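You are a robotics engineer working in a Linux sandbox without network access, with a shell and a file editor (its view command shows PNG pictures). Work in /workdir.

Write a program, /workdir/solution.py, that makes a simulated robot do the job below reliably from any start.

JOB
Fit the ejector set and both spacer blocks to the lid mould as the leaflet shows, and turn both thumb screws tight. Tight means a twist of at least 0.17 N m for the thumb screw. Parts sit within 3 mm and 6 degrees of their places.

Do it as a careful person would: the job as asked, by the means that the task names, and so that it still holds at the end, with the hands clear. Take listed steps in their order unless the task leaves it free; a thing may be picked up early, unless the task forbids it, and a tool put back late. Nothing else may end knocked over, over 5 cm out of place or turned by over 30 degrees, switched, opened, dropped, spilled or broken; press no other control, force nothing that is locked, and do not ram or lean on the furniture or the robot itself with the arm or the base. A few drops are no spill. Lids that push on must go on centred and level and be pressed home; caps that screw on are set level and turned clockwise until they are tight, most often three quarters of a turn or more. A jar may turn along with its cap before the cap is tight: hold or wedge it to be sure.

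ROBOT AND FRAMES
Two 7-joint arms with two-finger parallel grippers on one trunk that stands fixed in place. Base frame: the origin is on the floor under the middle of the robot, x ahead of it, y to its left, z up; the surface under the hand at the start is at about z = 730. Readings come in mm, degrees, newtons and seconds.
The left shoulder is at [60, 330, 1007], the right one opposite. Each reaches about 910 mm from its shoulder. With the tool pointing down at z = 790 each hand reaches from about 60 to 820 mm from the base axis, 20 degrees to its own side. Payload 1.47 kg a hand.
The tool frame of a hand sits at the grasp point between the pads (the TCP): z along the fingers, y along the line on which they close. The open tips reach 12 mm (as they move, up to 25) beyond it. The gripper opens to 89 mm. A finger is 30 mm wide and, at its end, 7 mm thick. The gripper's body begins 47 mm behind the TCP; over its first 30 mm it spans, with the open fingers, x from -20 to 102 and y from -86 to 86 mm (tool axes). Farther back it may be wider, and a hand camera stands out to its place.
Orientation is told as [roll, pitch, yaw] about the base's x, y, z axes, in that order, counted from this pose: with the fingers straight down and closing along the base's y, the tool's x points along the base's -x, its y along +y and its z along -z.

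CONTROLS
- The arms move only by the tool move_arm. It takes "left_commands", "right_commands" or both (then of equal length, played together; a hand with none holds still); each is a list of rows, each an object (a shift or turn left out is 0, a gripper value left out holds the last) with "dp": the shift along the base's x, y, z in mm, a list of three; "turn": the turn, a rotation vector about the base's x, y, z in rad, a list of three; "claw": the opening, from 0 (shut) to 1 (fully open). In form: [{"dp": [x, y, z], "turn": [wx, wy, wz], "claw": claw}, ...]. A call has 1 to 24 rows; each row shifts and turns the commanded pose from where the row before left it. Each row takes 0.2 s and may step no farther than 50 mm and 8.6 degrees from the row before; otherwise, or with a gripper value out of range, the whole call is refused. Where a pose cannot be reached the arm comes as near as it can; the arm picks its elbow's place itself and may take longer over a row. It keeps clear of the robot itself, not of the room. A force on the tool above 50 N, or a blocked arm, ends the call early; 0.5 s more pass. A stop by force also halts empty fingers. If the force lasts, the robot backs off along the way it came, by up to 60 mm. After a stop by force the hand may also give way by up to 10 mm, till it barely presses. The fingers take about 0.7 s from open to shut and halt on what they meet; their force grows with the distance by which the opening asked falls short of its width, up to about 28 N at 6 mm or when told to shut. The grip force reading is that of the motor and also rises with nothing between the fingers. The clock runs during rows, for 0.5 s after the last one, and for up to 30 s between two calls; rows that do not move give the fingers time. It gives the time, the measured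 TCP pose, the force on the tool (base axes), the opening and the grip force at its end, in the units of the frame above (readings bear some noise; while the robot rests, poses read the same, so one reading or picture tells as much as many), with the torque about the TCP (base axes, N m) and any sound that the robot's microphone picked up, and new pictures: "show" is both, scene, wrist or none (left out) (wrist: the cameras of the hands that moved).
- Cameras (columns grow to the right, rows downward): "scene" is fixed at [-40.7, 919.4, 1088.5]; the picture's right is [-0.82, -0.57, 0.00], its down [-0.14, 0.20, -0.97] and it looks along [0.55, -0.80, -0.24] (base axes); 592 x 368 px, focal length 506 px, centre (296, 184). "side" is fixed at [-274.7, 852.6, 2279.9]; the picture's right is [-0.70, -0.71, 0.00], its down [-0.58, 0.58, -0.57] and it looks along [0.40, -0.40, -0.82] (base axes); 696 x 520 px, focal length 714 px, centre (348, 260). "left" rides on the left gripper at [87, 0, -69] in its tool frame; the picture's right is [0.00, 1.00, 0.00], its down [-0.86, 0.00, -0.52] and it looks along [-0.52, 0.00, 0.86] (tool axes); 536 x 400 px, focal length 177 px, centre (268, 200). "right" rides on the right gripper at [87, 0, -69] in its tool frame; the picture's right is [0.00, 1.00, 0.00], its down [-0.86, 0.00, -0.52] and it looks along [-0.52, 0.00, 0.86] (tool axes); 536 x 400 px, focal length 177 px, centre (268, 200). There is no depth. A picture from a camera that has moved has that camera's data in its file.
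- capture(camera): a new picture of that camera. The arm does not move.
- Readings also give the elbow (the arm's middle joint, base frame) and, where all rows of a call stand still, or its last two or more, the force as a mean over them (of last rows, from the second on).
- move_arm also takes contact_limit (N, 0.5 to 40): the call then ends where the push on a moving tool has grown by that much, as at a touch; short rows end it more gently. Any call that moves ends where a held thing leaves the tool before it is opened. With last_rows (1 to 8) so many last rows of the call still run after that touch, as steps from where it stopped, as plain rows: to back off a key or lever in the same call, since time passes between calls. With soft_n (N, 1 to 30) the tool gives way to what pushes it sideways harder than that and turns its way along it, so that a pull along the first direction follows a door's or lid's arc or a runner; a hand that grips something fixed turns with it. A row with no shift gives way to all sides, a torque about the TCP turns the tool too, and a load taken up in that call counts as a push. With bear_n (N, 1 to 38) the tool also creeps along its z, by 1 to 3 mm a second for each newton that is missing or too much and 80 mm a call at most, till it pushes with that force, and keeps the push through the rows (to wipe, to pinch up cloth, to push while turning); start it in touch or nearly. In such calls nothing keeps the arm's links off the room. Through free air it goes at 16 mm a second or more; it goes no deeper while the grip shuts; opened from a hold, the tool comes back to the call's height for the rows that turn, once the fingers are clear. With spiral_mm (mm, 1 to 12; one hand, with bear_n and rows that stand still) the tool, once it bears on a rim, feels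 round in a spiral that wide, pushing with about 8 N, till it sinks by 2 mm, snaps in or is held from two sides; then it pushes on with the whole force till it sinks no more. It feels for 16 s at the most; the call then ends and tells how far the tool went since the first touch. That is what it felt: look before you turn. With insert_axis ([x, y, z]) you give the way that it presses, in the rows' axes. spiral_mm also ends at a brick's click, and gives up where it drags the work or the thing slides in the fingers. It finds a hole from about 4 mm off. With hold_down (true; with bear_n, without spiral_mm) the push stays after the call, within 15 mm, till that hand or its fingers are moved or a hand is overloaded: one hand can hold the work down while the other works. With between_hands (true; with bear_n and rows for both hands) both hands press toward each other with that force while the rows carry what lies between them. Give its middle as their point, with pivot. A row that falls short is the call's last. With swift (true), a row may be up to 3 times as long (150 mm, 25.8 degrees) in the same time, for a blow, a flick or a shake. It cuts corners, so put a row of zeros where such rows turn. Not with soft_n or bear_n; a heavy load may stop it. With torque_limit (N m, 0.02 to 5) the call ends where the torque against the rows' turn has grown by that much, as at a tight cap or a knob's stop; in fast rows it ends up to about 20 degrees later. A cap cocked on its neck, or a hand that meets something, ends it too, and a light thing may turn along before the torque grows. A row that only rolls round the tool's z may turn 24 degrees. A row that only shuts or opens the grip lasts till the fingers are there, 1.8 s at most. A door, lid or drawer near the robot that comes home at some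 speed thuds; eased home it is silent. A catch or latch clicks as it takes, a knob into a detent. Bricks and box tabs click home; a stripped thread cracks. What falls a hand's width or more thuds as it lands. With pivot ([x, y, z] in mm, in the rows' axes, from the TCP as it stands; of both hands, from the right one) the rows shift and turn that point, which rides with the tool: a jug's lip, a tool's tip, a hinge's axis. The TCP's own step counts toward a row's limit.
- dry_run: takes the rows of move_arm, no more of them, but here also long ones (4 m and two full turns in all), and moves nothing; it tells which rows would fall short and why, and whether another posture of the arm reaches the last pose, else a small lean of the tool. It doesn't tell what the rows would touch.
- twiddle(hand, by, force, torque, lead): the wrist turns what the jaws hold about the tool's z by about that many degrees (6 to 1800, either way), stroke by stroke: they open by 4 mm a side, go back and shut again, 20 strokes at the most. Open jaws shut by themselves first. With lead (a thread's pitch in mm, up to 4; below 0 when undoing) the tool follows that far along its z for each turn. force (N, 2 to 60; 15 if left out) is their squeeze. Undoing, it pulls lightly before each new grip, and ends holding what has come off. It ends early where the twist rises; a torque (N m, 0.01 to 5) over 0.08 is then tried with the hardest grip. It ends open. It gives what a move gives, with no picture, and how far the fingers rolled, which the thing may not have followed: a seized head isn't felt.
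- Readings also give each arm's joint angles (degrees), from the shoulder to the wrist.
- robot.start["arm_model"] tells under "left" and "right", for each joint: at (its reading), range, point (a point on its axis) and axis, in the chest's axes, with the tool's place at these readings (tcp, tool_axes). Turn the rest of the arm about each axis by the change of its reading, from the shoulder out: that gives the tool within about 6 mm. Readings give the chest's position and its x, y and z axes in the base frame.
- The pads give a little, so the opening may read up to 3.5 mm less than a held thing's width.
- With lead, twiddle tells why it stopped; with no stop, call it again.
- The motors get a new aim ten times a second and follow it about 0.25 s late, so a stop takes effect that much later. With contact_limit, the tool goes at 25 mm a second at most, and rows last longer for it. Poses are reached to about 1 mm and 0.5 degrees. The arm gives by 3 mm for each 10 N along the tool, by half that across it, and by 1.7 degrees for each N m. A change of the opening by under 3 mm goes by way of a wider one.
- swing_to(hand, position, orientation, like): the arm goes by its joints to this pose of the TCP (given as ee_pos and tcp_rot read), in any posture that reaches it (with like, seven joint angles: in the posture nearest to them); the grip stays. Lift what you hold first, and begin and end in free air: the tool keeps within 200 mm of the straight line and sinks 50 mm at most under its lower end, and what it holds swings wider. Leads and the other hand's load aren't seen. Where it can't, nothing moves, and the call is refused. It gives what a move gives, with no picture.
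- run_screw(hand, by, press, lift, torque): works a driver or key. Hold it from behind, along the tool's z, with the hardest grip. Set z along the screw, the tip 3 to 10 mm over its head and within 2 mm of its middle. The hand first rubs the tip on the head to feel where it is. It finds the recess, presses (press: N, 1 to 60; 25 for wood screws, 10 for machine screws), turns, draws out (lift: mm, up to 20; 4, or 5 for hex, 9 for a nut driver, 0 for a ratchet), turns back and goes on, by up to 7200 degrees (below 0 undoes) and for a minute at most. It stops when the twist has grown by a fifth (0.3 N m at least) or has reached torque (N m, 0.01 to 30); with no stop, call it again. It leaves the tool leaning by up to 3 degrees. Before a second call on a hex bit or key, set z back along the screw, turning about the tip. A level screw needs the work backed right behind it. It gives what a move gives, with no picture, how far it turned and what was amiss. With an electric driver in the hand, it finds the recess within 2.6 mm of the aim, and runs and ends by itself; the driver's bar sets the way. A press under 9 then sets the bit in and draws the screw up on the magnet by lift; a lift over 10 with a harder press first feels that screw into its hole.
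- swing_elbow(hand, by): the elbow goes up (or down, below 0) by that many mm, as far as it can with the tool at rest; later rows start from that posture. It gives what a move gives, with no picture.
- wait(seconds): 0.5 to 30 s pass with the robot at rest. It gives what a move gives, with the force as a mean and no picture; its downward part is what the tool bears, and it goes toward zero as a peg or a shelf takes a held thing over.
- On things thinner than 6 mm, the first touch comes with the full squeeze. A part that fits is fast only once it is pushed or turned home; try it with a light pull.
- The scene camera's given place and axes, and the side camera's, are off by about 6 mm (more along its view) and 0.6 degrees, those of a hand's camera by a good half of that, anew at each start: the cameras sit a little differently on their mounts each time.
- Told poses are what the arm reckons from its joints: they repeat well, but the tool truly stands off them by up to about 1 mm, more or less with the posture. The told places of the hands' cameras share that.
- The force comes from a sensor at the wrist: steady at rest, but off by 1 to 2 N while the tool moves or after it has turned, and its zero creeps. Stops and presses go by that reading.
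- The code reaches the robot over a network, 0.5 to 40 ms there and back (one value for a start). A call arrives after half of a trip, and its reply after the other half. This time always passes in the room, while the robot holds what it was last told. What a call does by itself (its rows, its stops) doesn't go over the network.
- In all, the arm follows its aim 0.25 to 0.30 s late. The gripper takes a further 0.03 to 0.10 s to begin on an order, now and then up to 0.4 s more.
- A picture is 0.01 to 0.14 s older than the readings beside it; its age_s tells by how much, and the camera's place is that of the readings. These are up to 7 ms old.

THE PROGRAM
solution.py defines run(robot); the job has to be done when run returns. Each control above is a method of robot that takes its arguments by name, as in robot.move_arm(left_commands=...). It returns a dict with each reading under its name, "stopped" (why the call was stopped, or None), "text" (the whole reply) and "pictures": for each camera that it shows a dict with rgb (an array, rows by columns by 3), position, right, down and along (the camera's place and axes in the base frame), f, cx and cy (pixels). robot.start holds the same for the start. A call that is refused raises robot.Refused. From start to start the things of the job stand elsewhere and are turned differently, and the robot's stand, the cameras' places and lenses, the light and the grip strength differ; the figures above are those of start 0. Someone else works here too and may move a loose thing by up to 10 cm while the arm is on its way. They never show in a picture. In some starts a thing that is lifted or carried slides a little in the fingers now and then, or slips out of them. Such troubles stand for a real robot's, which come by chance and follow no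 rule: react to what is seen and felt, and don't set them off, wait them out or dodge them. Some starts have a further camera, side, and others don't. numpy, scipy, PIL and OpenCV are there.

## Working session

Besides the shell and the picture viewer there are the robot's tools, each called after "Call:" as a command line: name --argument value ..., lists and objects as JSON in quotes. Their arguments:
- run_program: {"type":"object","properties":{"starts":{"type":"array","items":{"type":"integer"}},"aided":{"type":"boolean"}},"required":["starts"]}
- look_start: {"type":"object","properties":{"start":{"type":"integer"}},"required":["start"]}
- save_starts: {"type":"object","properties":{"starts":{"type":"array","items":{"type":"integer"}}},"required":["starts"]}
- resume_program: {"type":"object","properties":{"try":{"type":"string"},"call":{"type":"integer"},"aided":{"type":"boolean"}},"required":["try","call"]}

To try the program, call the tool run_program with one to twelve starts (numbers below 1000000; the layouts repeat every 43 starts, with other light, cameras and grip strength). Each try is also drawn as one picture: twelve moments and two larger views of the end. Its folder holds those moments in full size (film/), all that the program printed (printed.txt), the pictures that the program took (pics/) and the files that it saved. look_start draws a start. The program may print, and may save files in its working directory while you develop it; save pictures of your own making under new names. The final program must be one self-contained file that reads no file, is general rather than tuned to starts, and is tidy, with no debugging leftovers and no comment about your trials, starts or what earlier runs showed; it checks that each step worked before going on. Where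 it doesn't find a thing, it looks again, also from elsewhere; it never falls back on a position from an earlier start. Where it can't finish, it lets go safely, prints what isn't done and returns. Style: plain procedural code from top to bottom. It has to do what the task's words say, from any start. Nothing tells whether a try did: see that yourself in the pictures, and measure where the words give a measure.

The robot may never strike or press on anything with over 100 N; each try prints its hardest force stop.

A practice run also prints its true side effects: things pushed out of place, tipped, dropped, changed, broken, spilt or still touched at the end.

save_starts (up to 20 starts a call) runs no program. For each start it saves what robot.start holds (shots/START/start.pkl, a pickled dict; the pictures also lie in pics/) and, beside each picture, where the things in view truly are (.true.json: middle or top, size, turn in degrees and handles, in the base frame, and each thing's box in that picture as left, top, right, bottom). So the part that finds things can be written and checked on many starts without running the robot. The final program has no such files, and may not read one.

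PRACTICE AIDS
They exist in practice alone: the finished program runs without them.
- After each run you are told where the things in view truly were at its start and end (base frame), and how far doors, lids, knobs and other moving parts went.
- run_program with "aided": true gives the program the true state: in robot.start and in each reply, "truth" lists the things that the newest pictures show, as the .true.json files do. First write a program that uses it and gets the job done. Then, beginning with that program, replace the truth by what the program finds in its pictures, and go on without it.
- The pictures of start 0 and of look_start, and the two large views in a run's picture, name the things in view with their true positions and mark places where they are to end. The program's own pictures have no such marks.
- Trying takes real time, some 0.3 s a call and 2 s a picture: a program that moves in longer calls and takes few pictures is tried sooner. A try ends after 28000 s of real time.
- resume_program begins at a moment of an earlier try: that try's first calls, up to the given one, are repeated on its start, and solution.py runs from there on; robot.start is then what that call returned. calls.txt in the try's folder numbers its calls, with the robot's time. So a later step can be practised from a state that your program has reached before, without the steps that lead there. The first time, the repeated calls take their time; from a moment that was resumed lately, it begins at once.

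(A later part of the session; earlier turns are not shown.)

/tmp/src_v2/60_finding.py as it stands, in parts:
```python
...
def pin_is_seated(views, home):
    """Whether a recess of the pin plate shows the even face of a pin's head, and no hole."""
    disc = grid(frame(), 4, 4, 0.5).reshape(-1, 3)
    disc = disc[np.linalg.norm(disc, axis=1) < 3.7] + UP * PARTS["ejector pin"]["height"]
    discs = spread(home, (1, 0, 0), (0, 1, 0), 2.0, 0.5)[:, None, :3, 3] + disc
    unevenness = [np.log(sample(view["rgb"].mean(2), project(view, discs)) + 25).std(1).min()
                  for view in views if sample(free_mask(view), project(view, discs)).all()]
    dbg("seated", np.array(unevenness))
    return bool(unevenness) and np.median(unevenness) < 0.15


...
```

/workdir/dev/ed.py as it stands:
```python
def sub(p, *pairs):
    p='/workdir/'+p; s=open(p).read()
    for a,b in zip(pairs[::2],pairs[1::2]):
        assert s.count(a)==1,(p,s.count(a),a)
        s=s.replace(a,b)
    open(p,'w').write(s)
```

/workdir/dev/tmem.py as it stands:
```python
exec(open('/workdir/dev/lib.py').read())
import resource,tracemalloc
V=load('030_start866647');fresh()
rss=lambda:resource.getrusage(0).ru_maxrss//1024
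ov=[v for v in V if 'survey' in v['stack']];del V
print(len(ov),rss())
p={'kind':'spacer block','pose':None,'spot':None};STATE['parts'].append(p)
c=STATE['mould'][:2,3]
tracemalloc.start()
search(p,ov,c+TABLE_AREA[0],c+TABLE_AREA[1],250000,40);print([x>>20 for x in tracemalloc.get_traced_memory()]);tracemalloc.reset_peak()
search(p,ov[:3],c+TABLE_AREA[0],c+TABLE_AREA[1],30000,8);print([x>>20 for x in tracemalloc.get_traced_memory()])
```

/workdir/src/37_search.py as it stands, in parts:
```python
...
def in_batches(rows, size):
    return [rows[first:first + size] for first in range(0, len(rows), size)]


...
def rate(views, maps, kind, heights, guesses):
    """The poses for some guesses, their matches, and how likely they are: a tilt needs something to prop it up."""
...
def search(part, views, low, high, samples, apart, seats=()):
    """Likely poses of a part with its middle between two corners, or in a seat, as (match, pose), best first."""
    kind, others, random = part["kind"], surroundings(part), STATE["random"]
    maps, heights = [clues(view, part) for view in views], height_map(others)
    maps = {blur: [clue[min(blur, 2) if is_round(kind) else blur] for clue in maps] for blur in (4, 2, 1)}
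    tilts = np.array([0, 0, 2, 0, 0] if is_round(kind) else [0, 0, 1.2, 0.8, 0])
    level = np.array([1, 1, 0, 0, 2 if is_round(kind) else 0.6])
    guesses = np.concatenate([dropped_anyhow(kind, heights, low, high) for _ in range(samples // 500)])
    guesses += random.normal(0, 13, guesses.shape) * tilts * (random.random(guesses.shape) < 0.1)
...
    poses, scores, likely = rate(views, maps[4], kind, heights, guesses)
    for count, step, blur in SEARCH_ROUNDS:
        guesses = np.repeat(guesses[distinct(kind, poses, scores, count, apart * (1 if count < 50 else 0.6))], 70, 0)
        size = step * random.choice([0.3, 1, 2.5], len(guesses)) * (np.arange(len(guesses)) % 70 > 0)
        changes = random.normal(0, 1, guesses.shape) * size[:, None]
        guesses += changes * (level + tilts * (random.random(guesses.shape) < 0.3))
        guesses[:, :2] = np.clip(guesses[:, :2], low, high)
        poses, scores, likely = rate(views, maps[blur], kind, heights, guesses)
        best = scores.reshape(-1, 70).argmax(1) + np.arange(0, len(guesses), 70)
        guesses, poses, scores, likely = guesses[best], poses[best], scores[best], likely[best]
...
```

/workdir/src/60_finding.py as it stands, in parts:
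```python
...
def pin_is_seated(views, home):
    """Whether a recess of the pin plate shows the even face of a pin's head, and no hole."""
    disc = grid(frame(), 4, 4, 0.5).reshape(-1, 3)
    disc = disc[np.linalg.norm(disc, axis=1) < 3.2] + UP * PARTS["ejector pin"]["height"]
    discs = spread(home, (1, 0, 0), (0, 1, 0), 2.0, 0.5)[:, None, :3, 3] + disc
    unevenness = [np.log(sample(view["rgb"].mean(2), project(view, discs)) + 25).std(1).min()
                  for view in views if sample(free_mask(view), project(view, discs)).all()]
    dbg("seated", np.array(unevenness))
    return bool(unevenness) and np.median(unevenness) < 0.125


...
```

```bash
cd /workdir; python3 - <<'E'
exec(open('dev/ed.py').read())
sub('src/60_finding.py','axis=1) < 3.7]','axis=1) < 3.2]','np.median(unevenness) < 0.15','np.median(unevenness) < 0.125')
sub('src/37_search.py','''    poses, scores, likely = rate(views, maps[4], kind, heights, guesses)
''','''    scores = np.concatenate([rate(views, maps[4], kind, heights, batch)[1] for batch in in_batches(guesses, 30000)])
    guesses = guesses[np.argsort(-scores)[:16000]]
    poses, scores, likely = rate(views, maps[4], kind, heights, guesses)
''')
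E
time python3 dev/tmem.py; dev/build.sh
```

```text
8 302
[26, 151]
[26, 95]
real	0m23.009s
user	0m31.554s
sys	0m0.915s
```

Call:
run_program --starts '[761133,33,11,12,14,15]' --aided true

```text
start 761133: the program ran to its end; ended at 3165 s after 1401 calls; force stops 0; side effects: mould riser on the floor; picture: runs/032_start761133/film.png
truly, at the start (base frame, mm): pin plate middle [598.0, 325.0, 756.0], turned -90.0 degrees; back plate middle [598.0, -215.0, 756.0], turned -90.0 degrees; guide pillar middle [393.0, -137.0, 777.0], turned -90.0 degrees; spring sleeve middle [442.0, 248.0, 752.0], turned -126.0 degrees; spacer block middle [343.0, 300.0, 766.0], turned 78.0 degrees; guide pillar middle [393.0, -187.0, 777.0], turned -90.0 degrees; spring sleeve middle [366.0, 153.0, 752.0], turned 84.0 degrees; spacer block middle [546.0, -85.0, 766.0], turned 179.0 degrees; ejector pin middle [393.0, 394.0, 778.0], turned -90.0 degrees; ejector pin middle [393.0, 348.0, 778.0], turned -90.0 degrees; ejector pin middle [393.0, 302.0, 778.0], turned -90.0 degrees; ejector pin middle [393.0, 256.0, 778.0], turned -90.0 degrees; thumb screw middle [393.0, -239.0, 768.0], turned -90.0 degrees; thumb screw middle [393.0, -293.0, 768.0], turned -90.0 degrees; lid mould middle [548.0, 55.0, 774.0], turned -90.0 degrees; mould kit board middle [508.0, 55.0, 748.0], turned -90.0 degrees
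truly, at the end (base frame, mm): pin plate middle [548.0, 56.0, 819.0], turned -91.0 degrees; back plate middle [548.0, 56.0, 829.0], turned -91.0 degrees; guide pillar middle [549.0, 134.0, 807.0], turned -88.0 degrees; spring sleeve middle [548.0, 134.0, 804.0], turned -127.0 degrees; spacer block middle [226.0, 411.0, 11.0], turned 49.0 degrees; guide pillar middle [547.0, -22.0, 807.0], turned -85.0 degrees; spring sleeve middle [547.0, -23.0, 804.0], turned 84.0 degrees; spacer block middle [610.0, 55.0, 818.0], turned -90.0 degrees; ejector pin middle [523.0, 104.0, 788.0], turned -92.0 degrees; ejector pin middle [522.0, 8.0, 788.0], turned -75.0 degrees; ejector pin middle [575.0, 104.0, 788.0], turned -91.0 degrees; ejector pin middle [574.0, 7.0, 788.0], turned -88.0 degrees; thumb screw middle [549.0, 94.0, 838.0], turned 59.0 degrees; thumb screw middle [547.0, 18.0, 838.0], turned 58.0 degrees; lid mould middle [548.0, 55.0, 774.0], turned -90.0 degrees; mould kit board middle [508.0, 55.0, 748.0], turned -90.0 degrees
the thumb screw is tight: it bears 0.29 N m
the thumb screw is tight: it bears 0.27 N m
the spacer block cannot be taken as it lay; trying again
the spacer block cannot be taken as it lay; trying again
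the spacer block left the fingers; trying again
the spacer block cannot be taken as it lay; trying again
the spacer block cannot be taken as it lay; trying again
the spacer block cannot be taken as it lay; trying again
the spacer block cannot be taken as it lay; trying again
the spacer block cannot be taken as it lay; trying again
^^^^^^
  File "solution.py", line 1370, in take_turn
    park(HANDS[1 - HANDS.index(hand)])
    ~~~~^^^^^^^^^^^^^^^^^^^^^^^^^^^^^^
  File "solution.py", line 1360, in park
    go(hand, pose)
    ~~^^^^^^^^^^^^
  File "solution.py", line 522, in go
    stopped = play(hand, rows, **options)
  File "solution.py", line 493, in play
    reply = order("move_arm", **{f"{hand}_commands": rows[first:first + 24]}, **options)
  File "solution.py", line 2002, in order
    if len(_CALLS) > 1400: raise RuntimeError('call cap')
                           ^^^^^^^^^^^^^^^^^^^^^^^^^^^^^^
RuntimeError: call cap

start 33: the program ran to its end; ended at 1122 s after 520 calls; force stops 0; side effects: none; picture: runs/032_start33/film.png
truly, at the start (base frame, mm): pin plate middle [598.0, 325.0, 756.0], turned -90.0 degrees; back plate middle [598.0, -215.0, 756.0], turned -90.0 degrees; guide pillar middle [393.0, -137.0, 777.0], turned -90.0 degrees; spring sleeve middle [442.0, 248.0, 752.0], turned -126.0 degrees; spacer block middle [343.0, 300.0, 766.0], turned 78.0 degrees; guide pillar middle [393.0, -187.0, 777.0], turned -90.0 degrees; spring sleeve middle [366.0, 153.0, 752.0], turned 84.0 degrees; spacer block middle [546.0, -85.0, 766.0], turned 179.0 degrees; ejector pin middle [393.0, 394.0, 778.0], turned -90.0 degrees; ejector pin middle [393.0, 348.0, 778.0], turned -90.0 degrees; ejector pin middle [393.0, 302.0, 778.0],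 turned -90.0 degrees; ejector pin middle [393.0, 256.0, 778.0], turned -90.0 degrees; thumb screw middle [393.0, -239.0, 768.0], turned -90.0 degrees; thumb screw middle [393.0, -293.0, 768.0], turned -90.0 degrees; lid mould middle [548.0, 55.0, 774.0], turned -90.0 degrees; mould kit board middle [508.0, 55.0, 748.0], turned -90.0 degrees
truly, at the end (base frame, mm): pin plate middle [548.0, 55.0, 819.0], turned -91.0 degrees; back plate middle [548.0, 55.0, 829.0], turned -91.0 degrees; guide pillar middle [549.0, 133.0, 807.0], turned -90.0 degrees; spring sleeve middle [548.0, 133.0, 804.0], turned -128.0 degrees; spacer block middle [486.0, 55.0, 818.0], turned 90.0 degrees; guide pillar middle [547.0, -23.0, 807.0], turned -93.0 degrees; spring sleeve middle [547.0, -23.0, 804.0], turned 77.0 degrees; spacer block middle [610.0, 56.0, 818.0], turned -90.0 degrees; ejector pin middle [523.0, 103.0, 788.0], turned -112.0 degrees; ejector pin middle [522.0, 7.0, 788.0], turned -92.0 degrees; ejector pin middle [575.0, 103.0, 788.0], turned -95.0 degrees; ejector pin middle [573.0, 7.0, 788.0], turned -111.0 degrees; thumb screw middle [549.0, 93.0, 838.0], turned 59.0 degrees; thumb screw middle [547.0, 17.0, 838.0], turned 58.0 degrees
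the thumb screw is tight: it bears 0.28 N m
the thumb screw is tight: it bears 0.31 N m
the spacer block cannot be taken as it lay; trying again

start 11: the program ran to its end; ended at 1040 s after 504 calls; force stops 0; side effects: none; picture: runs/032_start11/film.png
truly, at the start (base frame, mm): pin plate middle [498.0, 275.0, 756.0], turned -90.0 degrees; back plate middle [498.0, -265.0, 756.0], turned -90.0 degrees; guide pillar middle [293.0, -187.0, 777.0], turned -90.0 degrees; spring sleeve middle [365.0, 220.0, 752.0], turned -16.0 degrees; spacer block middle [384.0, 370.0, 766.0], turned 115.0 degrees; guide pillar middle [293.0, -237.0, 777.0], turned -90.0 degrees; spring sleeve middle [277.0, -8.0, 752.0], turned -46.0 degrees; spacer block middle [388.0, -265.0, 766.0], turned -88.0 degrees; ejector pin middle [293.0, 344.0, 778.0], turned -90.0 degrees; ejector pin middle [293.0, 298.0, 778.0], turned -90.0 degrees; ejector pin middle [293.0, 252.0, 778.0], turned -90.0 degrees; ejector pin middle [293.0, 206.0, 778.0], turned -90.0 degrees; thumb screw middle [293.0, -289.0, 768.0], turned -90.0 degrees; thumb screw middle [293.0, -343.0, 768.0], turned -90.0 degrees; lid mould middle [448.0, 5.0, 774.0], turned -90.0 degrees; mould kit board middle [408.0, 5.0, 748.0], turned -90.0 degrees
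truly, at the end (base frame, mm): pin plate middle [448.0, 5.0, 819.0], turned -91.0 degrees; back plate middle [448.0, 5.0, 829.0], turned -91.0 degrees; guide pillar middle [449.0, 83.0, 807.0], turned -91.0 degrees; spring sleeve middle [448.0, 83.0, 804.0], turned -12.0 degrees; spacer block middle [386.0, 5.0, 818.0], turned 90.0 degrees; guide pillar middle [447.0, -73.0, 807.0], turned -86.0 degrees; spring sleeve middle [448.0, -72.0, 804.0], turned -50.0 degrees; spacer block middle [510.0, 6.0, 818.0], turned -90.0 degrees; ejector pin middle [423.0, 53.0, 788.0], turned -92.0 degrees; ejector pin middle [422.0, -43.0, 788.0], turned -92.0 degrees; ejector pin middle [475.0, 53.0, 788.0], turned -76.0 degrees; ejector pin middle [473.0, -43.0, 788.0], turned -92.0 degrees; thumb screw middle [449.0, 43.0, 838.0], turned 57.0 degrees; thumb screw middle [447.0, -33.0, 838.0], turned 58.0 degrees; reject base with a missing corner middle [120.0, 710.0, 861.0], turned 98.0 degrees
the thumb screw is tight: it bears 0.29 N m
the thumb screw is tight: it bears 0.34 N m

start 12: the program ran to its end; ended at 1156 s after 574 calls; force stops 0; side effects: none; picture: runs/032_start12/film.png
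truly, at the start (base frame, mm): pin plate middle [498.0, 275.0, 756.0], turned -90.0 degrees; back plate middle [498.0, -265.0, 756.0], turned -90.0 degrees; guide pillar middle [293.0, -187.0, 777.0], turned -90.0 degrees; spring sleeve middle [333.0, -235.0, 752.0], turned 131.0 degrees; spacer block middle [336.0, 191.0, 766.0], turned 98.0 degrees; guide pillar middle [293.0, -237.0, 777.0], turned -90.0 degrees; spring sleeve middle [255.0, 129.0, 752.0], turned 179.0 degrees; spacer block middle [388.0, -265.0, 766.0], turned -88.0 degrees; ejector pin middle [293.0, 344.0, 778.0], turned -90.0 degrees; ejector pin middle [293.0, 298.0, 778.0], turned -90.0 degrees; ejector pin middle [293.0, 252.0, 778.0], turned -90.0 degrees; ejector pin middle [293.0, 206.0, 778.0], turned -90.0 degrees; thumb screw middle [293.0, -289.0, 768.0], turned -90.0 degrees; thumb screw middle [293.0, -343.0, 768.0], turned -90.0 degrees; lid mould middle [448.0, 5.0, 774.0], turned -90.0 degrees; mould kit board middle [408.0, 5.0, 748.0], turned -90.0 degrees
truly, at the end (base frame, mm): pin plate middle [448.0, 7.0, 819.0], turned -91.0 degrees; back plate middle [448.0, 6.0, 829.0], turned -91.0 degrees; guide pillar middle [448.0, 84.0, 807.0], turned -81.0 degrees; spring sleeve middle [447.0, -73.0, 804.0], turned 142.0 degrees; spacer block middle [511.0, 5.0, 818.0], turned 90.0 degrees; guide pillar middle [447.0, -72.0, 807.0], turned -85.0 degrees; spring sleeve middle [449.0, 83.0, 804.0], turned 175.0 degrees; spacer block middle [386.0, 5.0, 818.0], turned -90.0 degrees; ejector pin middle [422.0, 54.0, 788.0], turned -105.0 degrees; ejector pin middle [421.0, -42.0, 788.0], turned -92.0 degrees; ejector pin middle [474.0, 54.0, 788.0], turned -95.0 degrees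; ejector pin middle [473.0, -42.0, 788.0], turned -91.0 degrees; thumb screw middle [448.0, 45.0, 838.0], turned 59.0 degrees; thumb screw middle [447.0, -31.0, 838.0], turned 60.0 degrees
the spring sleeve is not where it was; trying again
the thumb screw is tight: it bears 0.27 N m
the thumb screw is tight: it bears 0.28 N m

start 14: the program ran to its end; ended at 1124 s after 540 calls; force stops 0; side effects: none; picture: runs/032_start14/film.png
truly, at the start (base frame, mm): pin plate middle [548.0, 175.0, 756.0], turned -90.0 degrees; back plate middle [548.0, -365.0, 756.0], turned -90.0 degrees; guide pillar middle [343.0, -287.0, 777.0], turned -90.0 degrees; spring sleeve middle [264.0, 135.0, 740.0], turned 21.0 degrees; spacer block middle [438.0, 227.0, 766.0], turned -76.0 degrees; guide pillar middle [343.0, -337.0, 777.0], turned -90.0 degrees; spring sleeve middle [340.0, -193.0, 752.0], turned 2.0 degrees; spacer block middle [444.0, -503.0, 766.0], turned -81.0 degrees; ejector pin middle [343.0, 244.0, 778.0], turned -90.0 degrees; ejector pin middle [343.0, 198.0, 778.0], turned -90.0 degrees; ejector pin middle [343.0, 152.0, 778.0], turned -90.0 degrees; ejector pin middle [343.0, 106.0, 778.0], turned -90.0 degrees; thumb screw middle [343.0, -389.0, 768.0], turned -90.0 degrees; thumb screw middle [343.0, -443.0, 768.0], turned -90.0 degrees; lid mould middle [498.0, -95.0, 774.0], turned -90.0 degrees; mould kit board middle [458.0, -95.0, 748.0], turned -90.0 degrees
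truly, at the end (base frame, mm): pin plate middle [498.0, -96.0, 819.0], turned -91.0 degrees; back plate middle [498.0, -96.0, 829.0], turned -91.0 degrees; guide pillar middle [499.0, -17.0, 807.0], turned -91.0 degrees; spring sleeve middle [497.0, -173.0, 804.0], turned -63.0 degrees; spacer block middle [560.0, -96.0, 818.0], turned -90.0 degrees; guide pillar middle [497.0, -173.0, 807.0], turned -92.0 degrees; spring sleeve middle [498.0, -17.0, 804.0], turned -5.0 degrees; spacer block middle [436.0, -95.0, 818.0], turned -90.0 degrees; ejector pin middle [473.0, -47.0, 788.0], turned -90.0 degrees; ejector pin middle [472.0, -143.0, 788.0], turned -89.0 degrees; ejector pin middle [525.0, -48.0, 788.0], turned -82.0 degrees; ejector pin middle [523.0, -144.0, 788.0], turned -98.0 degrees; thumb screw middle [499.0, -58.0, 838.0], turned 61.0 degrees; thumb screw middle [497.0, -134.0, 838.0], turned 57.0 degrees; reject base with a missing corner middle [170.0, 610.0, 861.0], turned 98.0 degrees; ribbed case lid middle [20.0, 640.0, 864.0], turned -7.0 degrees
the spring sleeve is not where it was; trying again
the thumb screw is tight: it bears 0.30 N m
the thumb screw is tight: it bears 0.31 N m

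start 15: the program ran to its end; ended at 1087 s after 511 calls; force stops 0; side effects: none; picture: runs/032_start15/film.png
truly, at the start (base frame, mm): pin plate middle [598.0, 375.0, 756.0], turned -90.0 degrees; back plate middle [598.0, -165.0, 756.0], turned -90.0 degrees; guide pillar middle [393.0, -87.0, 777.0], turned -90.0 degrees; spring sleeve middle [603.0, -40.0, 752.0], turned -131.0 degrees; spacer block middle [482.0, 419.0, 766.0], turned -83.0 degrees; guide pillar middle [393.0, -137.0, 777.0], turned -90.0 degrees; spring sleeve middle [321.0, -33.0, 740.0], turned 142.0 degrees; spacer block middle [476.0, -227.0, 766.0], turned -71.0 degrees; ejector pin middle [393.0, 444.0, 778.0], turned -90.0 degrees; ejector pin middle [393.0, 398.0, 778.0], turned -90.0 degrees; ejector pin middle [393.0, 352.0, 778.0], turned -90.0 degrees; ejector pin middle [393.0, 306.0, 778.0], turned -90.0 degrees; thumb screw middle [393.0, -189.0, 768.0], turned -90.0 degrees; thumb screw middle [393.0, -243.0, 768.0], turned -90.0 degrees; lid mould middle [548.0, 105.0, 774.0], turned -90.0 degrees; mould kit board middle [508.0, 105.0, 748.0], turned -90.0 degrees
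truly, at the end (base frame, mm): pin plate middle [548.0, 106.0, 819.0], turned -91.0 degrees; back plate middle [548.0, 106.0, 829.0], turned -91.0 degrees; guide pillar middle [549.0, 183.0, 807.0], turned -91.0 degrees; spring sleeve middle [549.0, 183.0, 804.0], turned -126.0 degrees; spacer block middle [610.0, 105.0, 818.0], turned -90.0 degrees; guide pillar middle [547.0, 27.0, 807.0], turned -91.0 degrees; spring sleeve middle [547.0, 27.0, 804.0], turned 148.0 degrees; spacer block middle [486.0, 105.0, 818.0], turned -90.0 degrees; ejector pin middle [523.0, 154.0, 788.0], turned -77.0 degrees; ejector pin middle [522.0, 57.0, 788.0], turned -93.0 degrees; ejector pin middle [575.0, 153.0, 788.0], turned -75.0 degrees; ejector pin middle [573.0, 58.0, 788.0], turned -91.0 degrees; thumb screw middle [549.0, 144.0, 838.0], turned 62.0 degrees; thumb screw middle [547.0, 68.0, 838.0], turned 58.0 degrees; reject base with a missing corner middle [220.0, 810.0, 861.0], turned 98.0 degrees
the thumb screw is tight: it bears 0.29 N m
the thumb screw is tight: it bears 0.31 N m
```

View /workdir/runs/032_start761133/film.png

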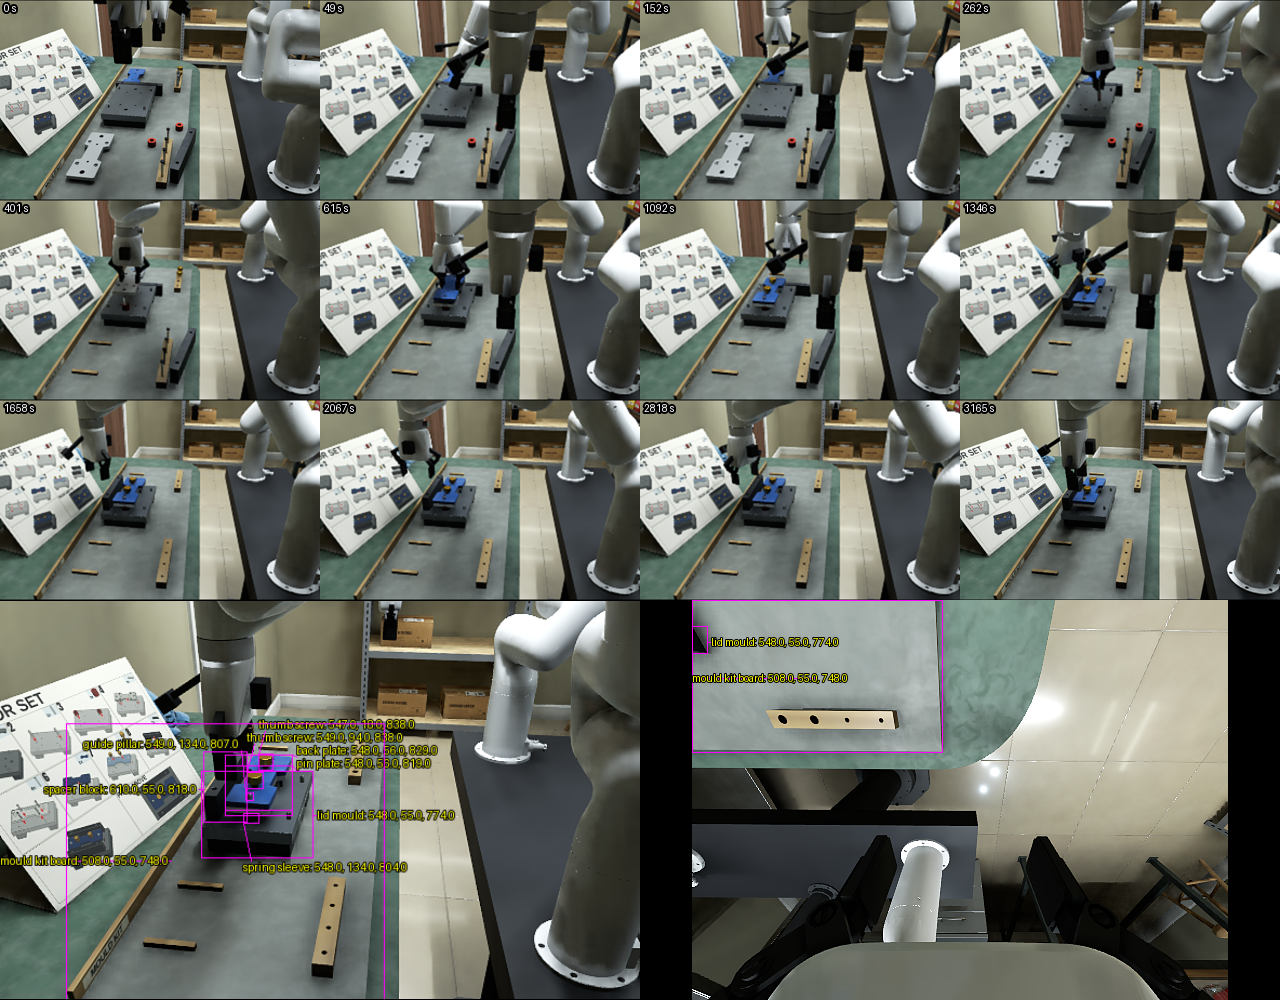

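```bash
cd /workdir; awk '/===== spacer/{f=1} f' runs/032_start761133/log.txt | cut -c1-220 | head -150
```

```text
===== spacer block (62, 0)
plan spacer block 34.0 None
plan spacer block 34.0 None
plan spacer block 34.0 None
plan spacer block 34.0 None
pushplan spacer block 10.86 ('right', [-39.0, -10.0, 0.0], [111.0, -134.0, 61.0], [0.0, 0.0, -1.0], 284)
477 1013s travel/follow/go r [546.7, 17.7, 899.1] [0.1, 0.4, -149.6] F [0.0, -0.4, 0.2] M [0.06, 0.01, 0.0] w 80.1 0.1
478 1016s travel/follow/go r [657.0, -77.6, 881.3] [0.2, 0.0, -76.4] F [-0.6, 0.1, 0.5] M [-0.02, -0.07, 0.02] w 0.0 21.5
479 1017s travel/follow/go r [657.1, -77.7, 831.7] [-0.1, -0.1, -76.5] F [-0.4, 0.5, 1.0] M [-0.09, -0.04, 0.03] w 0.0 21.6
480 1019s fit_once/set_aside/go r [656.8, -78.2, 802.3] [-0.2, -0.1, -76.0] F [0.0, -0.4, -0.1] M [0.06, 0.0, 0.0] w 0.0 21.8
481 1021s fit_once/set_aside/shift r [618.8, -88.4, 803.2] [-0.1, 0.0, -76.0] F [1.6, 0.3, 0.7] M [0.0, -0.03, -0.02] w 0.0 21.7
482 1022s fit_once/set_aside/shift r [622.7, -86.7, 802.9] [-0.2, -0.1, -76.0] F [0.3, -0.2, -0.1] M [0.03, 0.05, -0.01] w 0.0 22.4
## the spacer block cannot be taken as it lay; trying again
483 1023s free_hands/rise/go r [623.1, -87.0, 895.6] [-0.2, 0.0, -76.0] F [-0.2, -0.2, -0.4] M [0.02, -0.01, -0.01] w 0.0 22.1
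484 1028s travel/follow/go r [556.0, -76.4, 892.8] [0.2, -0.1, 176.6] F [0.3, 0.4, -0.5] M [-0.05, 0.04, -0.04] w 88.9 0.0
485 1029s travel/follow/go r [530.8, -70.3, 892.1] [0.0, 0.2, 136.5] F [-0.2, 0.0, -0.6] M [0.01, -0.04, -0.02] w 88.9 0.0
486 1030s look_at/look_from/look r [530.9, -70.0, 892.3] [-0.1, 0.2, 136.7] F [0.1, 0.2, 0.1] M [0.0, -0.02, -0.03] w 88.9 0.1
   view 74 look
487 1033s travel/follow/go r [527.1, -93.0, 890.5] [0.1, -0.2, -153.6] F [0.0, 0.2, -0.5] M [-0.03, 0.0, -0.05] w 88.9 0.0
488 1034s look_at/look_from/look r [527.5, -93.1, 890.4] [0.1, -0.2, -153.8] F [0.2, 0.2, -0.3] M [-0.02, 0.01, -0.03] w 88.9 0.1
   view 75 look
489 1037s travel/follow/go r [547.6, -104.6, 891.7] [0.0, 0.1, -83.3] F [-0.1, 0.3, 0.1] M [-0.05, 0.0, 0.0] w 88.9 0.0
490 1038s look_at/look_from/look r [547.5, -104.5, 891.7] [0.0, 0.1, -83.5] F [-0.0, 0.2, 0.1] M [-0.03, -0.02, -0.01] w 88.9 0.1
   view 76 look
search 8 spacer block 250000 0.62/1/1.0 0.30/52/1.0 0.29/190/0.2 [-38.0, -145.0, 25.0]
491 1050s travel/follow/go r [504.3, -80.2, 870.8] [-0.2, -0.1, 165.5] F [0.1, 0.0, -0.3] M [0.01, 0.02, -0.03] w 88.9 0.1
492 1052s travel/follow/go r [494.5, -74.8, 868.6] [0.1, 0.0, 137.8] F [0.4, -0.4, -0.7] M [0.06, 0.07, -0.03] w 88.9 0.1
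493 1052s travel/follow/go r [493.5, -76.0, 864.2] [0.2, 0.1, 138.0] F [0.6, 0.1, -0.1] M [0.0, 0.08, -0.03] w 88.9 0.0
494 1053s look_at/look_from/look r [493.6, -75.9, 864.6] [0.1, 0.1, 138.0] F [0.6, 0.0, -0.2] M [0.02, 0.07, -0.03] w 88.9 0.0
   view 77 look
495 1054s travel/follow/go r [493.4, -75.8, 868.8] [0.1, 0.1, 138.0] F [0.7, -0.1, -0.2] M [0.02, 0.1, -0.03] w 88.9 0.1
496 1057s travel/follow/go r [491.9, -97.3, 869.0] [0.1, -0.2, -152.1] F [0.4, -0.2, -0.2] M [0.04, 0.04, -0.04] w 88.9 0.1
497 1058s travel/follow/go r [490.6, -98.1, 851.3] [0.1, 0.0, -152.2] F [0.0, 0.0, -0.3] M [0.03, -0.02, -0.03] w 88.9 0.2
498 1059s look_at/look_from/look r [490.7, -98.1, 851.0] [0.1, 0.0, -152.2] F [0.5, -0.0, -0.4] M [0.05, 0.07, -0.04] w 88.9 0.0
   view 78 look
499 1060s travel/follow/go r [490.7, -97.6, 868.5] [0.1, 0.1, -152.2] F [0.4, -0.5, -0.7] M [0.09, 0.07, -0.04] w 88.9 0.0
500 1062s travel/follow/go r [511.6, -108.2, 868.5] [-0.2, 0.3, -82.2] F [-0.2, -0.1, 0.0] M [0.01, -0.01, -0.01] w 88.9 0.1
501 1063s travel/follow/go r [511.8, -108.5, 851.5] [-0.2, -0.2, -82.3] F [-0.2, -0.3, -0.3] M [0.06, -0.02, -0.01] w 88.9 0.0
502 1064s look_at/look_from/look r [511.6, -108.4, 851.6] [-0.1, -0.2, -82.3] F [-0.2, -0.1, -0.3] M [0.02, -0.02, -0.01] w 88.9 0.1
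   view 79 look
search 9 spacer block 30000 0.72/0/1.0 0.67/1/1.0 0.36/21/1.0 [-37.0, -145.0, 24.0]
plan spacer block 34.0 None
plan spacer block 34.0 None
plan spacer block 34.0 None
plan spacer block 34.0 None
pushplan spacer block 7.42 ('right', [28.0, -28.0, 0.0], [-103.0, -112.0, 56.0], [0.0, 0.0, -1.0], 225)
503 1092s travel/follow/go r [511.8, -108.5, 881.0] [-0.1, -0.2, -82.3] F [0.1, 0.2, 0.0] M [-0.03, 0.03, -0.01] w 88.9 0.0
504 1094s travel/follow/go r [443.7, -56.0, 881.4] [0.1, -0.3, -135.1] F [0.1, 0.3, -0.1] M [-0.02, 0.0, -0.03] w 0.0 22.2
505 1095s travel/follow/go r [443.3, -56.5, 832.0] [0.0, 0.3, -135.0] F [0.2, -0.2, 0.1] M [0.04, 0.02, -0.03] w 0.0 21.9
506 1097s fit_once/set_aside/go r [443.7, -55.6, 797.2] [0.0, 0.3, -135.0] F [-0.1, 0.6, 0.0] M [-0.09, -0.03, 0.0] w 0.0 21.7
507 1099s fit_once/set_aside/shift r [472.3, -84.1, 796.8] [-0.3, -0.1, -135.0] F [0.1, 0.0, -0.2] M [0.0, 0.0, -0.01] w 0.0 22.4
508 1100s fit_once/set_aside/shift r [468.0, -80.0, 796.5] [-0.2, 0.0, -135.0] F [0.2, -0.2, -0.4] M [0.03, 0.03, -0.01] w 0.0 22.5
## the spacer block cannot be taken as it lay; trying again
509 1101s free_hands/rise/go r [467.7, -80.1, 896.2] [-0.3, 0.0, -135.0] F [0.0, -0.5, -0.2] M [0.08, -0.01, -0.01] w 0.0 21.8
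510 1105s travel/follow/go r [494.9, -75.1, 892.5] [0.4, -0.2, 137.8] F [0.7, 0.4, -0.2] M [-0.06, 0.11, -0.01] w 88.9 0.1
511 1106s look_at/look_from/look r [494.3, -75.3, 892.2] [0.4, -0.1, 137.9] F [0.0, -0.0, -0.2] M [0.02, 0.0, 0.0] w 88.9 0.1
   view 80 look
512 1109s travel/follow/go r [491.1, -98.0, 892.1] [-0.1, -0.1, -152.4] F [0.3, 0.0, -0.5] M [0.01, 0.04, -0.01] w 88.9 0.0
513 1110s look_at/look_from/look r [491.2, -98.0, 892.1] [0.0, -0.1, -152.5] F [0.5, -0.1, -0.5] M [0.02, 0.07, -0.01] w 88.9 0.0
   view 81 look
514 1113s travel/follow/go r [511.8, -107.9, 892.3] [0.0, -0.1, -81.9] F [-0.3, -0.1, -0.1] M [0.0, -0.03, 0.01] w 88.9 0.1
515 1114s look_at/look_from/look r [511.5, -107.9, 892.0] [0.0, -0.1, -82.1] F [-0.2, -0.1, -0.2] M [0.0, -0.02, 0.01] w 88.9 0.1
   view 82 look
search 10 spacer block 250000 0.60/1/1.0 0.32/42/1.0 0.29/210/0.8 [-36.0, -160.0, 25.0]
516 1126s travel/follow/go r [500.5, -95.4, 872.8] [0.0, 0.1, 170.0] F [0.1, -0.7, 0.2] M [0.11, 0.02, -0.01] w 88.9 0.0
517 1128s travel/follow/go r [497.0, -90.5, 868.9] [0.0, 0.1, 136.1] F [0.1, 0.2, 0.1] M [-0.01, 0.0, -0.01] w 88.9 0.0
518 1129s travel/follow/go r [495.9, -90.2, 864.4] [0.0, 0.0, 136.3] F [0.0, -0.2, 0.2] M [0.02, 0.0, -0.02] w 88.9 0.0
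519 1130s look_at/look_from/look r [496.0, -90.2, 864.7] [0.0, 0.0, 136.3] F [0.3, -0.2, 0.4] M [0.04, 0.05, -0.01] w 88.9 0.1
   view 83 look
520 1130s travel/follow/go r [495.6, -90.4, 868.5] [0.0, 0.1, 136.3] F [-0.2, -0.2, 0.4] M [0.03, -0.03, -0.01] w 88.9 0.1
521 1133s travel/follow/go r [493.1, -112.6, 868.4] [0.0, 0.1, -153.5] F [0.0, -0.3, 0.8] M [0.04, -0.01, -0.01] w 88.9 0.1
522 1134s travel/follow/go r [493.4, -113.7, 851.6] [-0.2, -0.3, -154.1] F [0.3, -0.2, 0.3] M [0.05, 0.04, -0.02] w 88.9 0.0
523 1135s look_at/look_from/look r [493.2, -113.7, 851.6] [-0.2, -0.3, -154.2] F [0.1, 0.0, 0.2] M [-0.01, 0.01, -0.02] w 88.9 0.2
   view 84 look
524 1136s travel/follow/go r [492.9, -113.9, 868.2] [-0.2, -0.2, -154.2] F [0.4, -0.4, 0.0] M [0.07, 0.06, -0.01] w 88.9 0.1
525 1138s travel/follow/go r [513.6, -123.2, 869.1] [0.0, -0.1, -83.6] F [-0.1, 0.0, 0.0] M [-0.01, 0.0, 0.01] w 88.9 0.1
526 1139s travel/follow/go r [512.4, -123.9, 851.3] [0.0, -0.1, -83.7] F [0.2, -0.2, 0.4] M [0.03, 0.04, 0.01] w 88.9 0.0
527 1140s look_at/look_from/look r [512.3, -124.2, 851.3] [0.0, -0.1, -83.8] F [-0.1, -0.1, 0.4] M [0.02, 0.01, 0.01] w 88.9 0.0
   view 85 look
search 11 spacer block 30000 0.68/0/1.0 0.51/3/1.0 0.36/21/1.0 [-35.0, -160.0, 24.0]
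plan spacer block 4.86 ('right', 22, 46, 0, [0.0, 3.1, 46.6], [(189, [2.0, -15.0, 0.0]), (270, [15.0, 0.0, -0.0])])
528 dry_run every row is in reach
529 dry_run every row is in reach
530 1144s travel/follow/go r [512.3, -124.7, 880.4] [0.0, -0.1, -83.8] F [0.4, -0.2, 0.3] M [0.02, 0.08, 0.02] w 88.9 0.0
531 1148s travel/follow/go r [508.2, -103.8, 884.1] [0.0, 15.4, -170.9] F [0.5, -0.1, 0.2] M [0.03, 0.09, -0.01] w 46.0 0.0
532 1149s travel/follow/go r [507.4, -104.2, 831.8] [0.2, 15.1, -170.7] F [0.2, -0.1, 0.3] M [0.02, 0.07, -0.01] w 46.0 0.1
533 1150s fit_once/take_hold/look r [507.9, -104.7, 832.1] [0.2, 15.1, -170.8] F [0.6, 0.1, -0.1] M [-0.02, 0.07, -0.01] w 46.0 0.0
   view 86 hover spacer block ([512.0, -105.0, 766.0], -171.0, 0)
confirm spacer block 0.77 [0.18, -0.12, -0.04] turn 0.02
534 1151s fit_once/take_hold/go r [508.0, -104.6, 822.8] [0.2, 15.1, -170.8] F [-0.1, -0.5, 0.3] M [0.08, 0.0, 0.01] w 46.0 0.0
535 1154s fit_once/take_hold/go r [508.0, -104.7, 788.8] [0.2, 15.1, -170.8] F [-0.1, -0.1, 0.1] M [0.01, 0.0, 0.0] w 46.0 0.1
536 1155s fit_once/take_hold/set_opening r [508.0, -104.7, 788.9] [0.2, 15.1, -170.8] F [-0.1, 0.0, 0.4] M [0.05, -0.33, 0.0] w 22.1 26.6
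537 dry_run every row is in reach
538 1158s carry/follow/go r [507.3, -104.2, 823.0] [0.2, 14.9, -170.8] F [0.2, 0.1, -4.8] M [-0.01, 0.05, 0.0] w 22.1 27.0
539 1170s carry/follow/go r [590.1, -7.8, 909.6] [-0.4, 12.2, -111.6] F [-0.2, 0.5, -5.8] M [-0.07, -0.04, 0.0] w 22.1 27.1
540 1173s carry/follow/go r [608.9, 52.7, 906.7] [0.0, 15.1, -89.9] F [0.3, 0.1, -4.9] M [-0.05, 0.05, 0.04] w 22.1 27.4
541 1175s carry/follow/go r [608.9, 52.4, 869.6] [0.0, 15.1, -89.9] F [0.4, -0.4, -5.3] M [0.04, 0.06, 0.02] w 22.1 27.1
542 1176s fit_once/check_hold/look r [608.8, 52.4, 869.6] [0.0, 15.1, -89.9] F [0.3, -0.3, -5.0] M [0.01, 0.05, 0.02] w 22.1 26.8
   view 87 held spacer block ([610.0, 55.0, 847.0], -90.0, 0)
hold 0.71 0.71 0.0 [0.71] [-0.03, 0.52, -1.17] 0.61
543 1177s engage/line_up/go r [609.8, 53.1, 859.7] [0.0, 14.5, -90.4] F [-0.1, 0.0, -4.7] M [-0.05, -0.02, 0.0] w 22.1 27.0
544 1178s line_up/nudge/shift r [608.7, 52.6, 857.7] [0.0, 14.5, -90.4] F [-0.3, -0.4, -5.1] M [0.04, -0.04, -0.01] w 22.1 27.3
545 1180s fit_once/engage/shift r [609.2, 53.0, 847.6] [0.0, 14.5, -90.3] F [-0.3, 0.3, -4.8] M [-0.05, -0.07, 0.0] w 22.1 26.6
engage [0.0, 0.0, 0.0] [-0.18, -0.3, -0.29] depth 7.27 False
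546 1181s push_home/nudge/shift r [608.7, 52.5, 841.2] [0.2, 14.7, -90.2] F [1.9, 1.3, -4.5] M [0.03, 0.04, 0.08] w 22.1 26.7
push -0.66 [0.16, 0.03, -0.23] False
547 1182s fit_once/let_go/set_opening r [608.4, 52.6, 841.0] [-0.1, 14.5, -90.2] F [0.7, 0.2, -1.1] M [-0.01, 0.08, 0.03] w 30.7 0.1
548 1184s check_place/rise/go r [608.5, 52.1, 896.4] [-0.1, 14.5, -90.2] F [0.4, 0.2, -1.2] M [0.0, 0.07, 0.01] w 30.7 0.2
549 1185s fit_once/check_place/set_opening r [608.6, 52.1, 896.5] [-0.1, 14.5, -90.2] F [0.4, 0.4, -0.7] M [-0.03, 0.04, 0.01] w 80.3 0.0
550 1186s fit_once/check_place/look r [608.5, 52.2, 896.5] [-0.1, 14.5, -90.2] F [0.3, 0.4, -0.7] M [-0.02, 0.07, 0.02] w 80.3 0.2
   view 88 after spacer block ([610.0, 55.0, 818.0], -90.0, 0)
confirm spacer block 0.81 [-0.08, -0.22, 0.02] turn 0.19
===== spacer block (-62, 0)
plan spacer block 1.88 ('left', 22, 46, 0, [0.0, 0.0, 47.0], [(78, [0.0, 0.0, -0.0]), (90, [0.0, -0.0, 0.0])])
551 1187s park/rise/go r [608.9, 52.6, 908.8] [-0.1, 14.5, -90.2] F [0.5, 0.3, -0.4] M [-0.03, 0.08, 0.02] w 80.3 0.0
552 1191s take_turn/park/go r [338.2, -419.0, 999.4] [0.2, 0.1, 179.6] F [0.5, 0.2, -0.8] M [-0.03, 0.06, -0.02] w 80.3 0.0
553 dry_run every row is in reach
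554 dry_run every row is in reach
555 1194s travel/follow/go l [343.1, 300.0, 880.6] [0.3, -0.4, 78.0] F [-0.2, 0.2, -0.6] M [-0.05, -0.03, -0.01] w 46.0 0.0
556 1196s travel/follow/go l [343.4, 300.4, 829.4] [0.2, 0.2, 78.1] F [-0.2, -0.1, 0.2] M [-0.01, -0.03, 0.0] w 46.0 0.1
557 1197s fit_once/take_hold/look l [343.2, 300.4, 829.5] [0.1, 0.1, 78.0] F [-0.0, 0.2, -0.2] M [-0.06, -0.02, 0.01] w 46.0 0.0
   view 89 hover spacer block ([343.0, 300.0, 766.0], 78.0, 0)
confirm spacer block 0.82 [-0.01, 0.41, -0.18] turn 0.06
558 1198s fit_once/take_hold/go l [343.6, 300.4, 819.3] [0.1, 0.1, 78.1] F [0.0, 0.0, 0.1] M [0.0, -0.01, -0.01] w 46.0 0.0
559 1200s fit_once/take_hold/go l [342.2, 300.0, 788.6] [0.2, 0.1, 78.0] F [0.0, -0.4, 0.5] M [0.06, 0.0, 0.01] w 46.0 0.1
560 1202s fit_once/take_hold/set_opening l [342.4, 300.0, 788.8] [0.3, -0.2, 77.6] F [-0.1, -0.4, 0.4] M [0.1, 0.03, 0.01] w 22.1 26.4
561 dry_run every row is in reach
562 1204s carry/follow/go l [342.2, 300.0, 837.9] [0.2, -0.1, 77.6] F [0.1, -0.2, 0.1] M [0.04, 0.02, -0.01] w 0.0 16.5
## the spacer block left the fingers; trying again
563 1205s free_hands/rise/go l [343.3, 300.0, 850.9] [0.0, -0.1, 77.7] F [0.0, -0.1, 0.5] M [0.01, -0.01, -0.01] w 0.0 21.8 heard: thud stopped in row 2 (left hand): the held thing left the tool; the comman
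564 1207s travel/follow/go l [341.3, 300.1, 879.6] [0.1, -0.1, 77.6] F [-0.1, -0.3, -0.4] M [0.03, -0.02, 0.01] w 0.0 22.0
565 1208s travel/follow/go l [338.2, 319.2, 892.1] [-0.2, 0.0, 104.1] F [0.0, -0.3, 0.0] M [0.05, -0.01, 0.01] w 88.9 0.0
566 1209s look_at/look_from/look l [338.3, 319.2, 892.1] [-0.1, 0.0, 103.9] F [0.2, -0.3, -0.3] M [0.02, 0.02, 0.01] w 88.9 0.1
   view 90 look
567 1212s travel/follow/go l [321.1, 302.4, 892.5] [-0.1, 0.0, 174.1] F [0.1, -0.3, 0.0] M [0.04, 0.02, 0.01] w 88.9 0.0
568 1213s look_at/look_from/look l [321.4, 302.2, 892.5] [-0.1, 0.0, 173.9] F [0.3, -0.3, -0.2] M [0.04, 0.06, 0.02] w 88.9 0.0
   view 91 look
569 1216s travel/follow/go l [333.9, 282.3, 892.0] [0.0, -0.1, -115.8] F [-0.3, -0.4, 0.1] M [0.04, -0.04, 0.01] w 88.9 0.0
570 1217s look_at/look_from/look l [333.8, 282.3, 891.9] [0.0, -0.1, -115.9] F [-0.1, -0.3, 0.0] M [0.03, -0.02, 0.01] w 88.9 0.0
   view 92 look
search 12 spacer block 250000 0.25/153/-0.4 0.23/322/0.0 0.19/184/-0.6 [-68.0, 79.0, 55.0]
571 1230s travel/follow/go l [436.1, 192.3, 887.0] [0.2, -0.2, 133.2] F [-0.2, -0.1, -0.1] M [0.0, -0.04, 0.0] w 88.9 0.0
572 1232s travel/follow/go l [482.1, 153.8, 882.3] [-0.2, 0.1, 85.0] F [0.2, -0.1, 0.0] M [-0.01, 0.02, 0.03] w 88.9 0.0
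573 1233s look_at/look_from/look l [481.6, 153.9, 882.1] [-0.2, 0.2, 85.1] F [-0.0, 0.3, 0.1] M [-0.1, -0.03, 0.01] w 88.9 0.0
   view 93 look
574 1236s travel/follow/go l [461.7, 142.7, 882.0] [0.2, 0.2, 155.2] F [0.1, -0.4, -0.3] M [0.06, 0.01, 0.02] w 88.9 0.1
575 1237s look_at/look_from/look l [461.8, 142.8, 882.3] [0.2, 0.2, 155.2] F [0.3, -0.4, -0.1] M [0.03, 0.05, 0.02] w 88.9 0.0
   view 94 look
576 1240s travel/follow/go l [466.3, 119.6, 882.0] [0.0, -0.3, -135.1] F [0.4, -0.3, -0.3] M [0.03, 0.05, 0.01] w 88.9 0.1
577 1241s look_at/look_from/look l [466.2, 119.6, 882.0] [0.0, -0.3, -135.2] F [0.2, -0.5, -0.2] M [0.09, 0.02, 0.02] w 88.9 0.0
```

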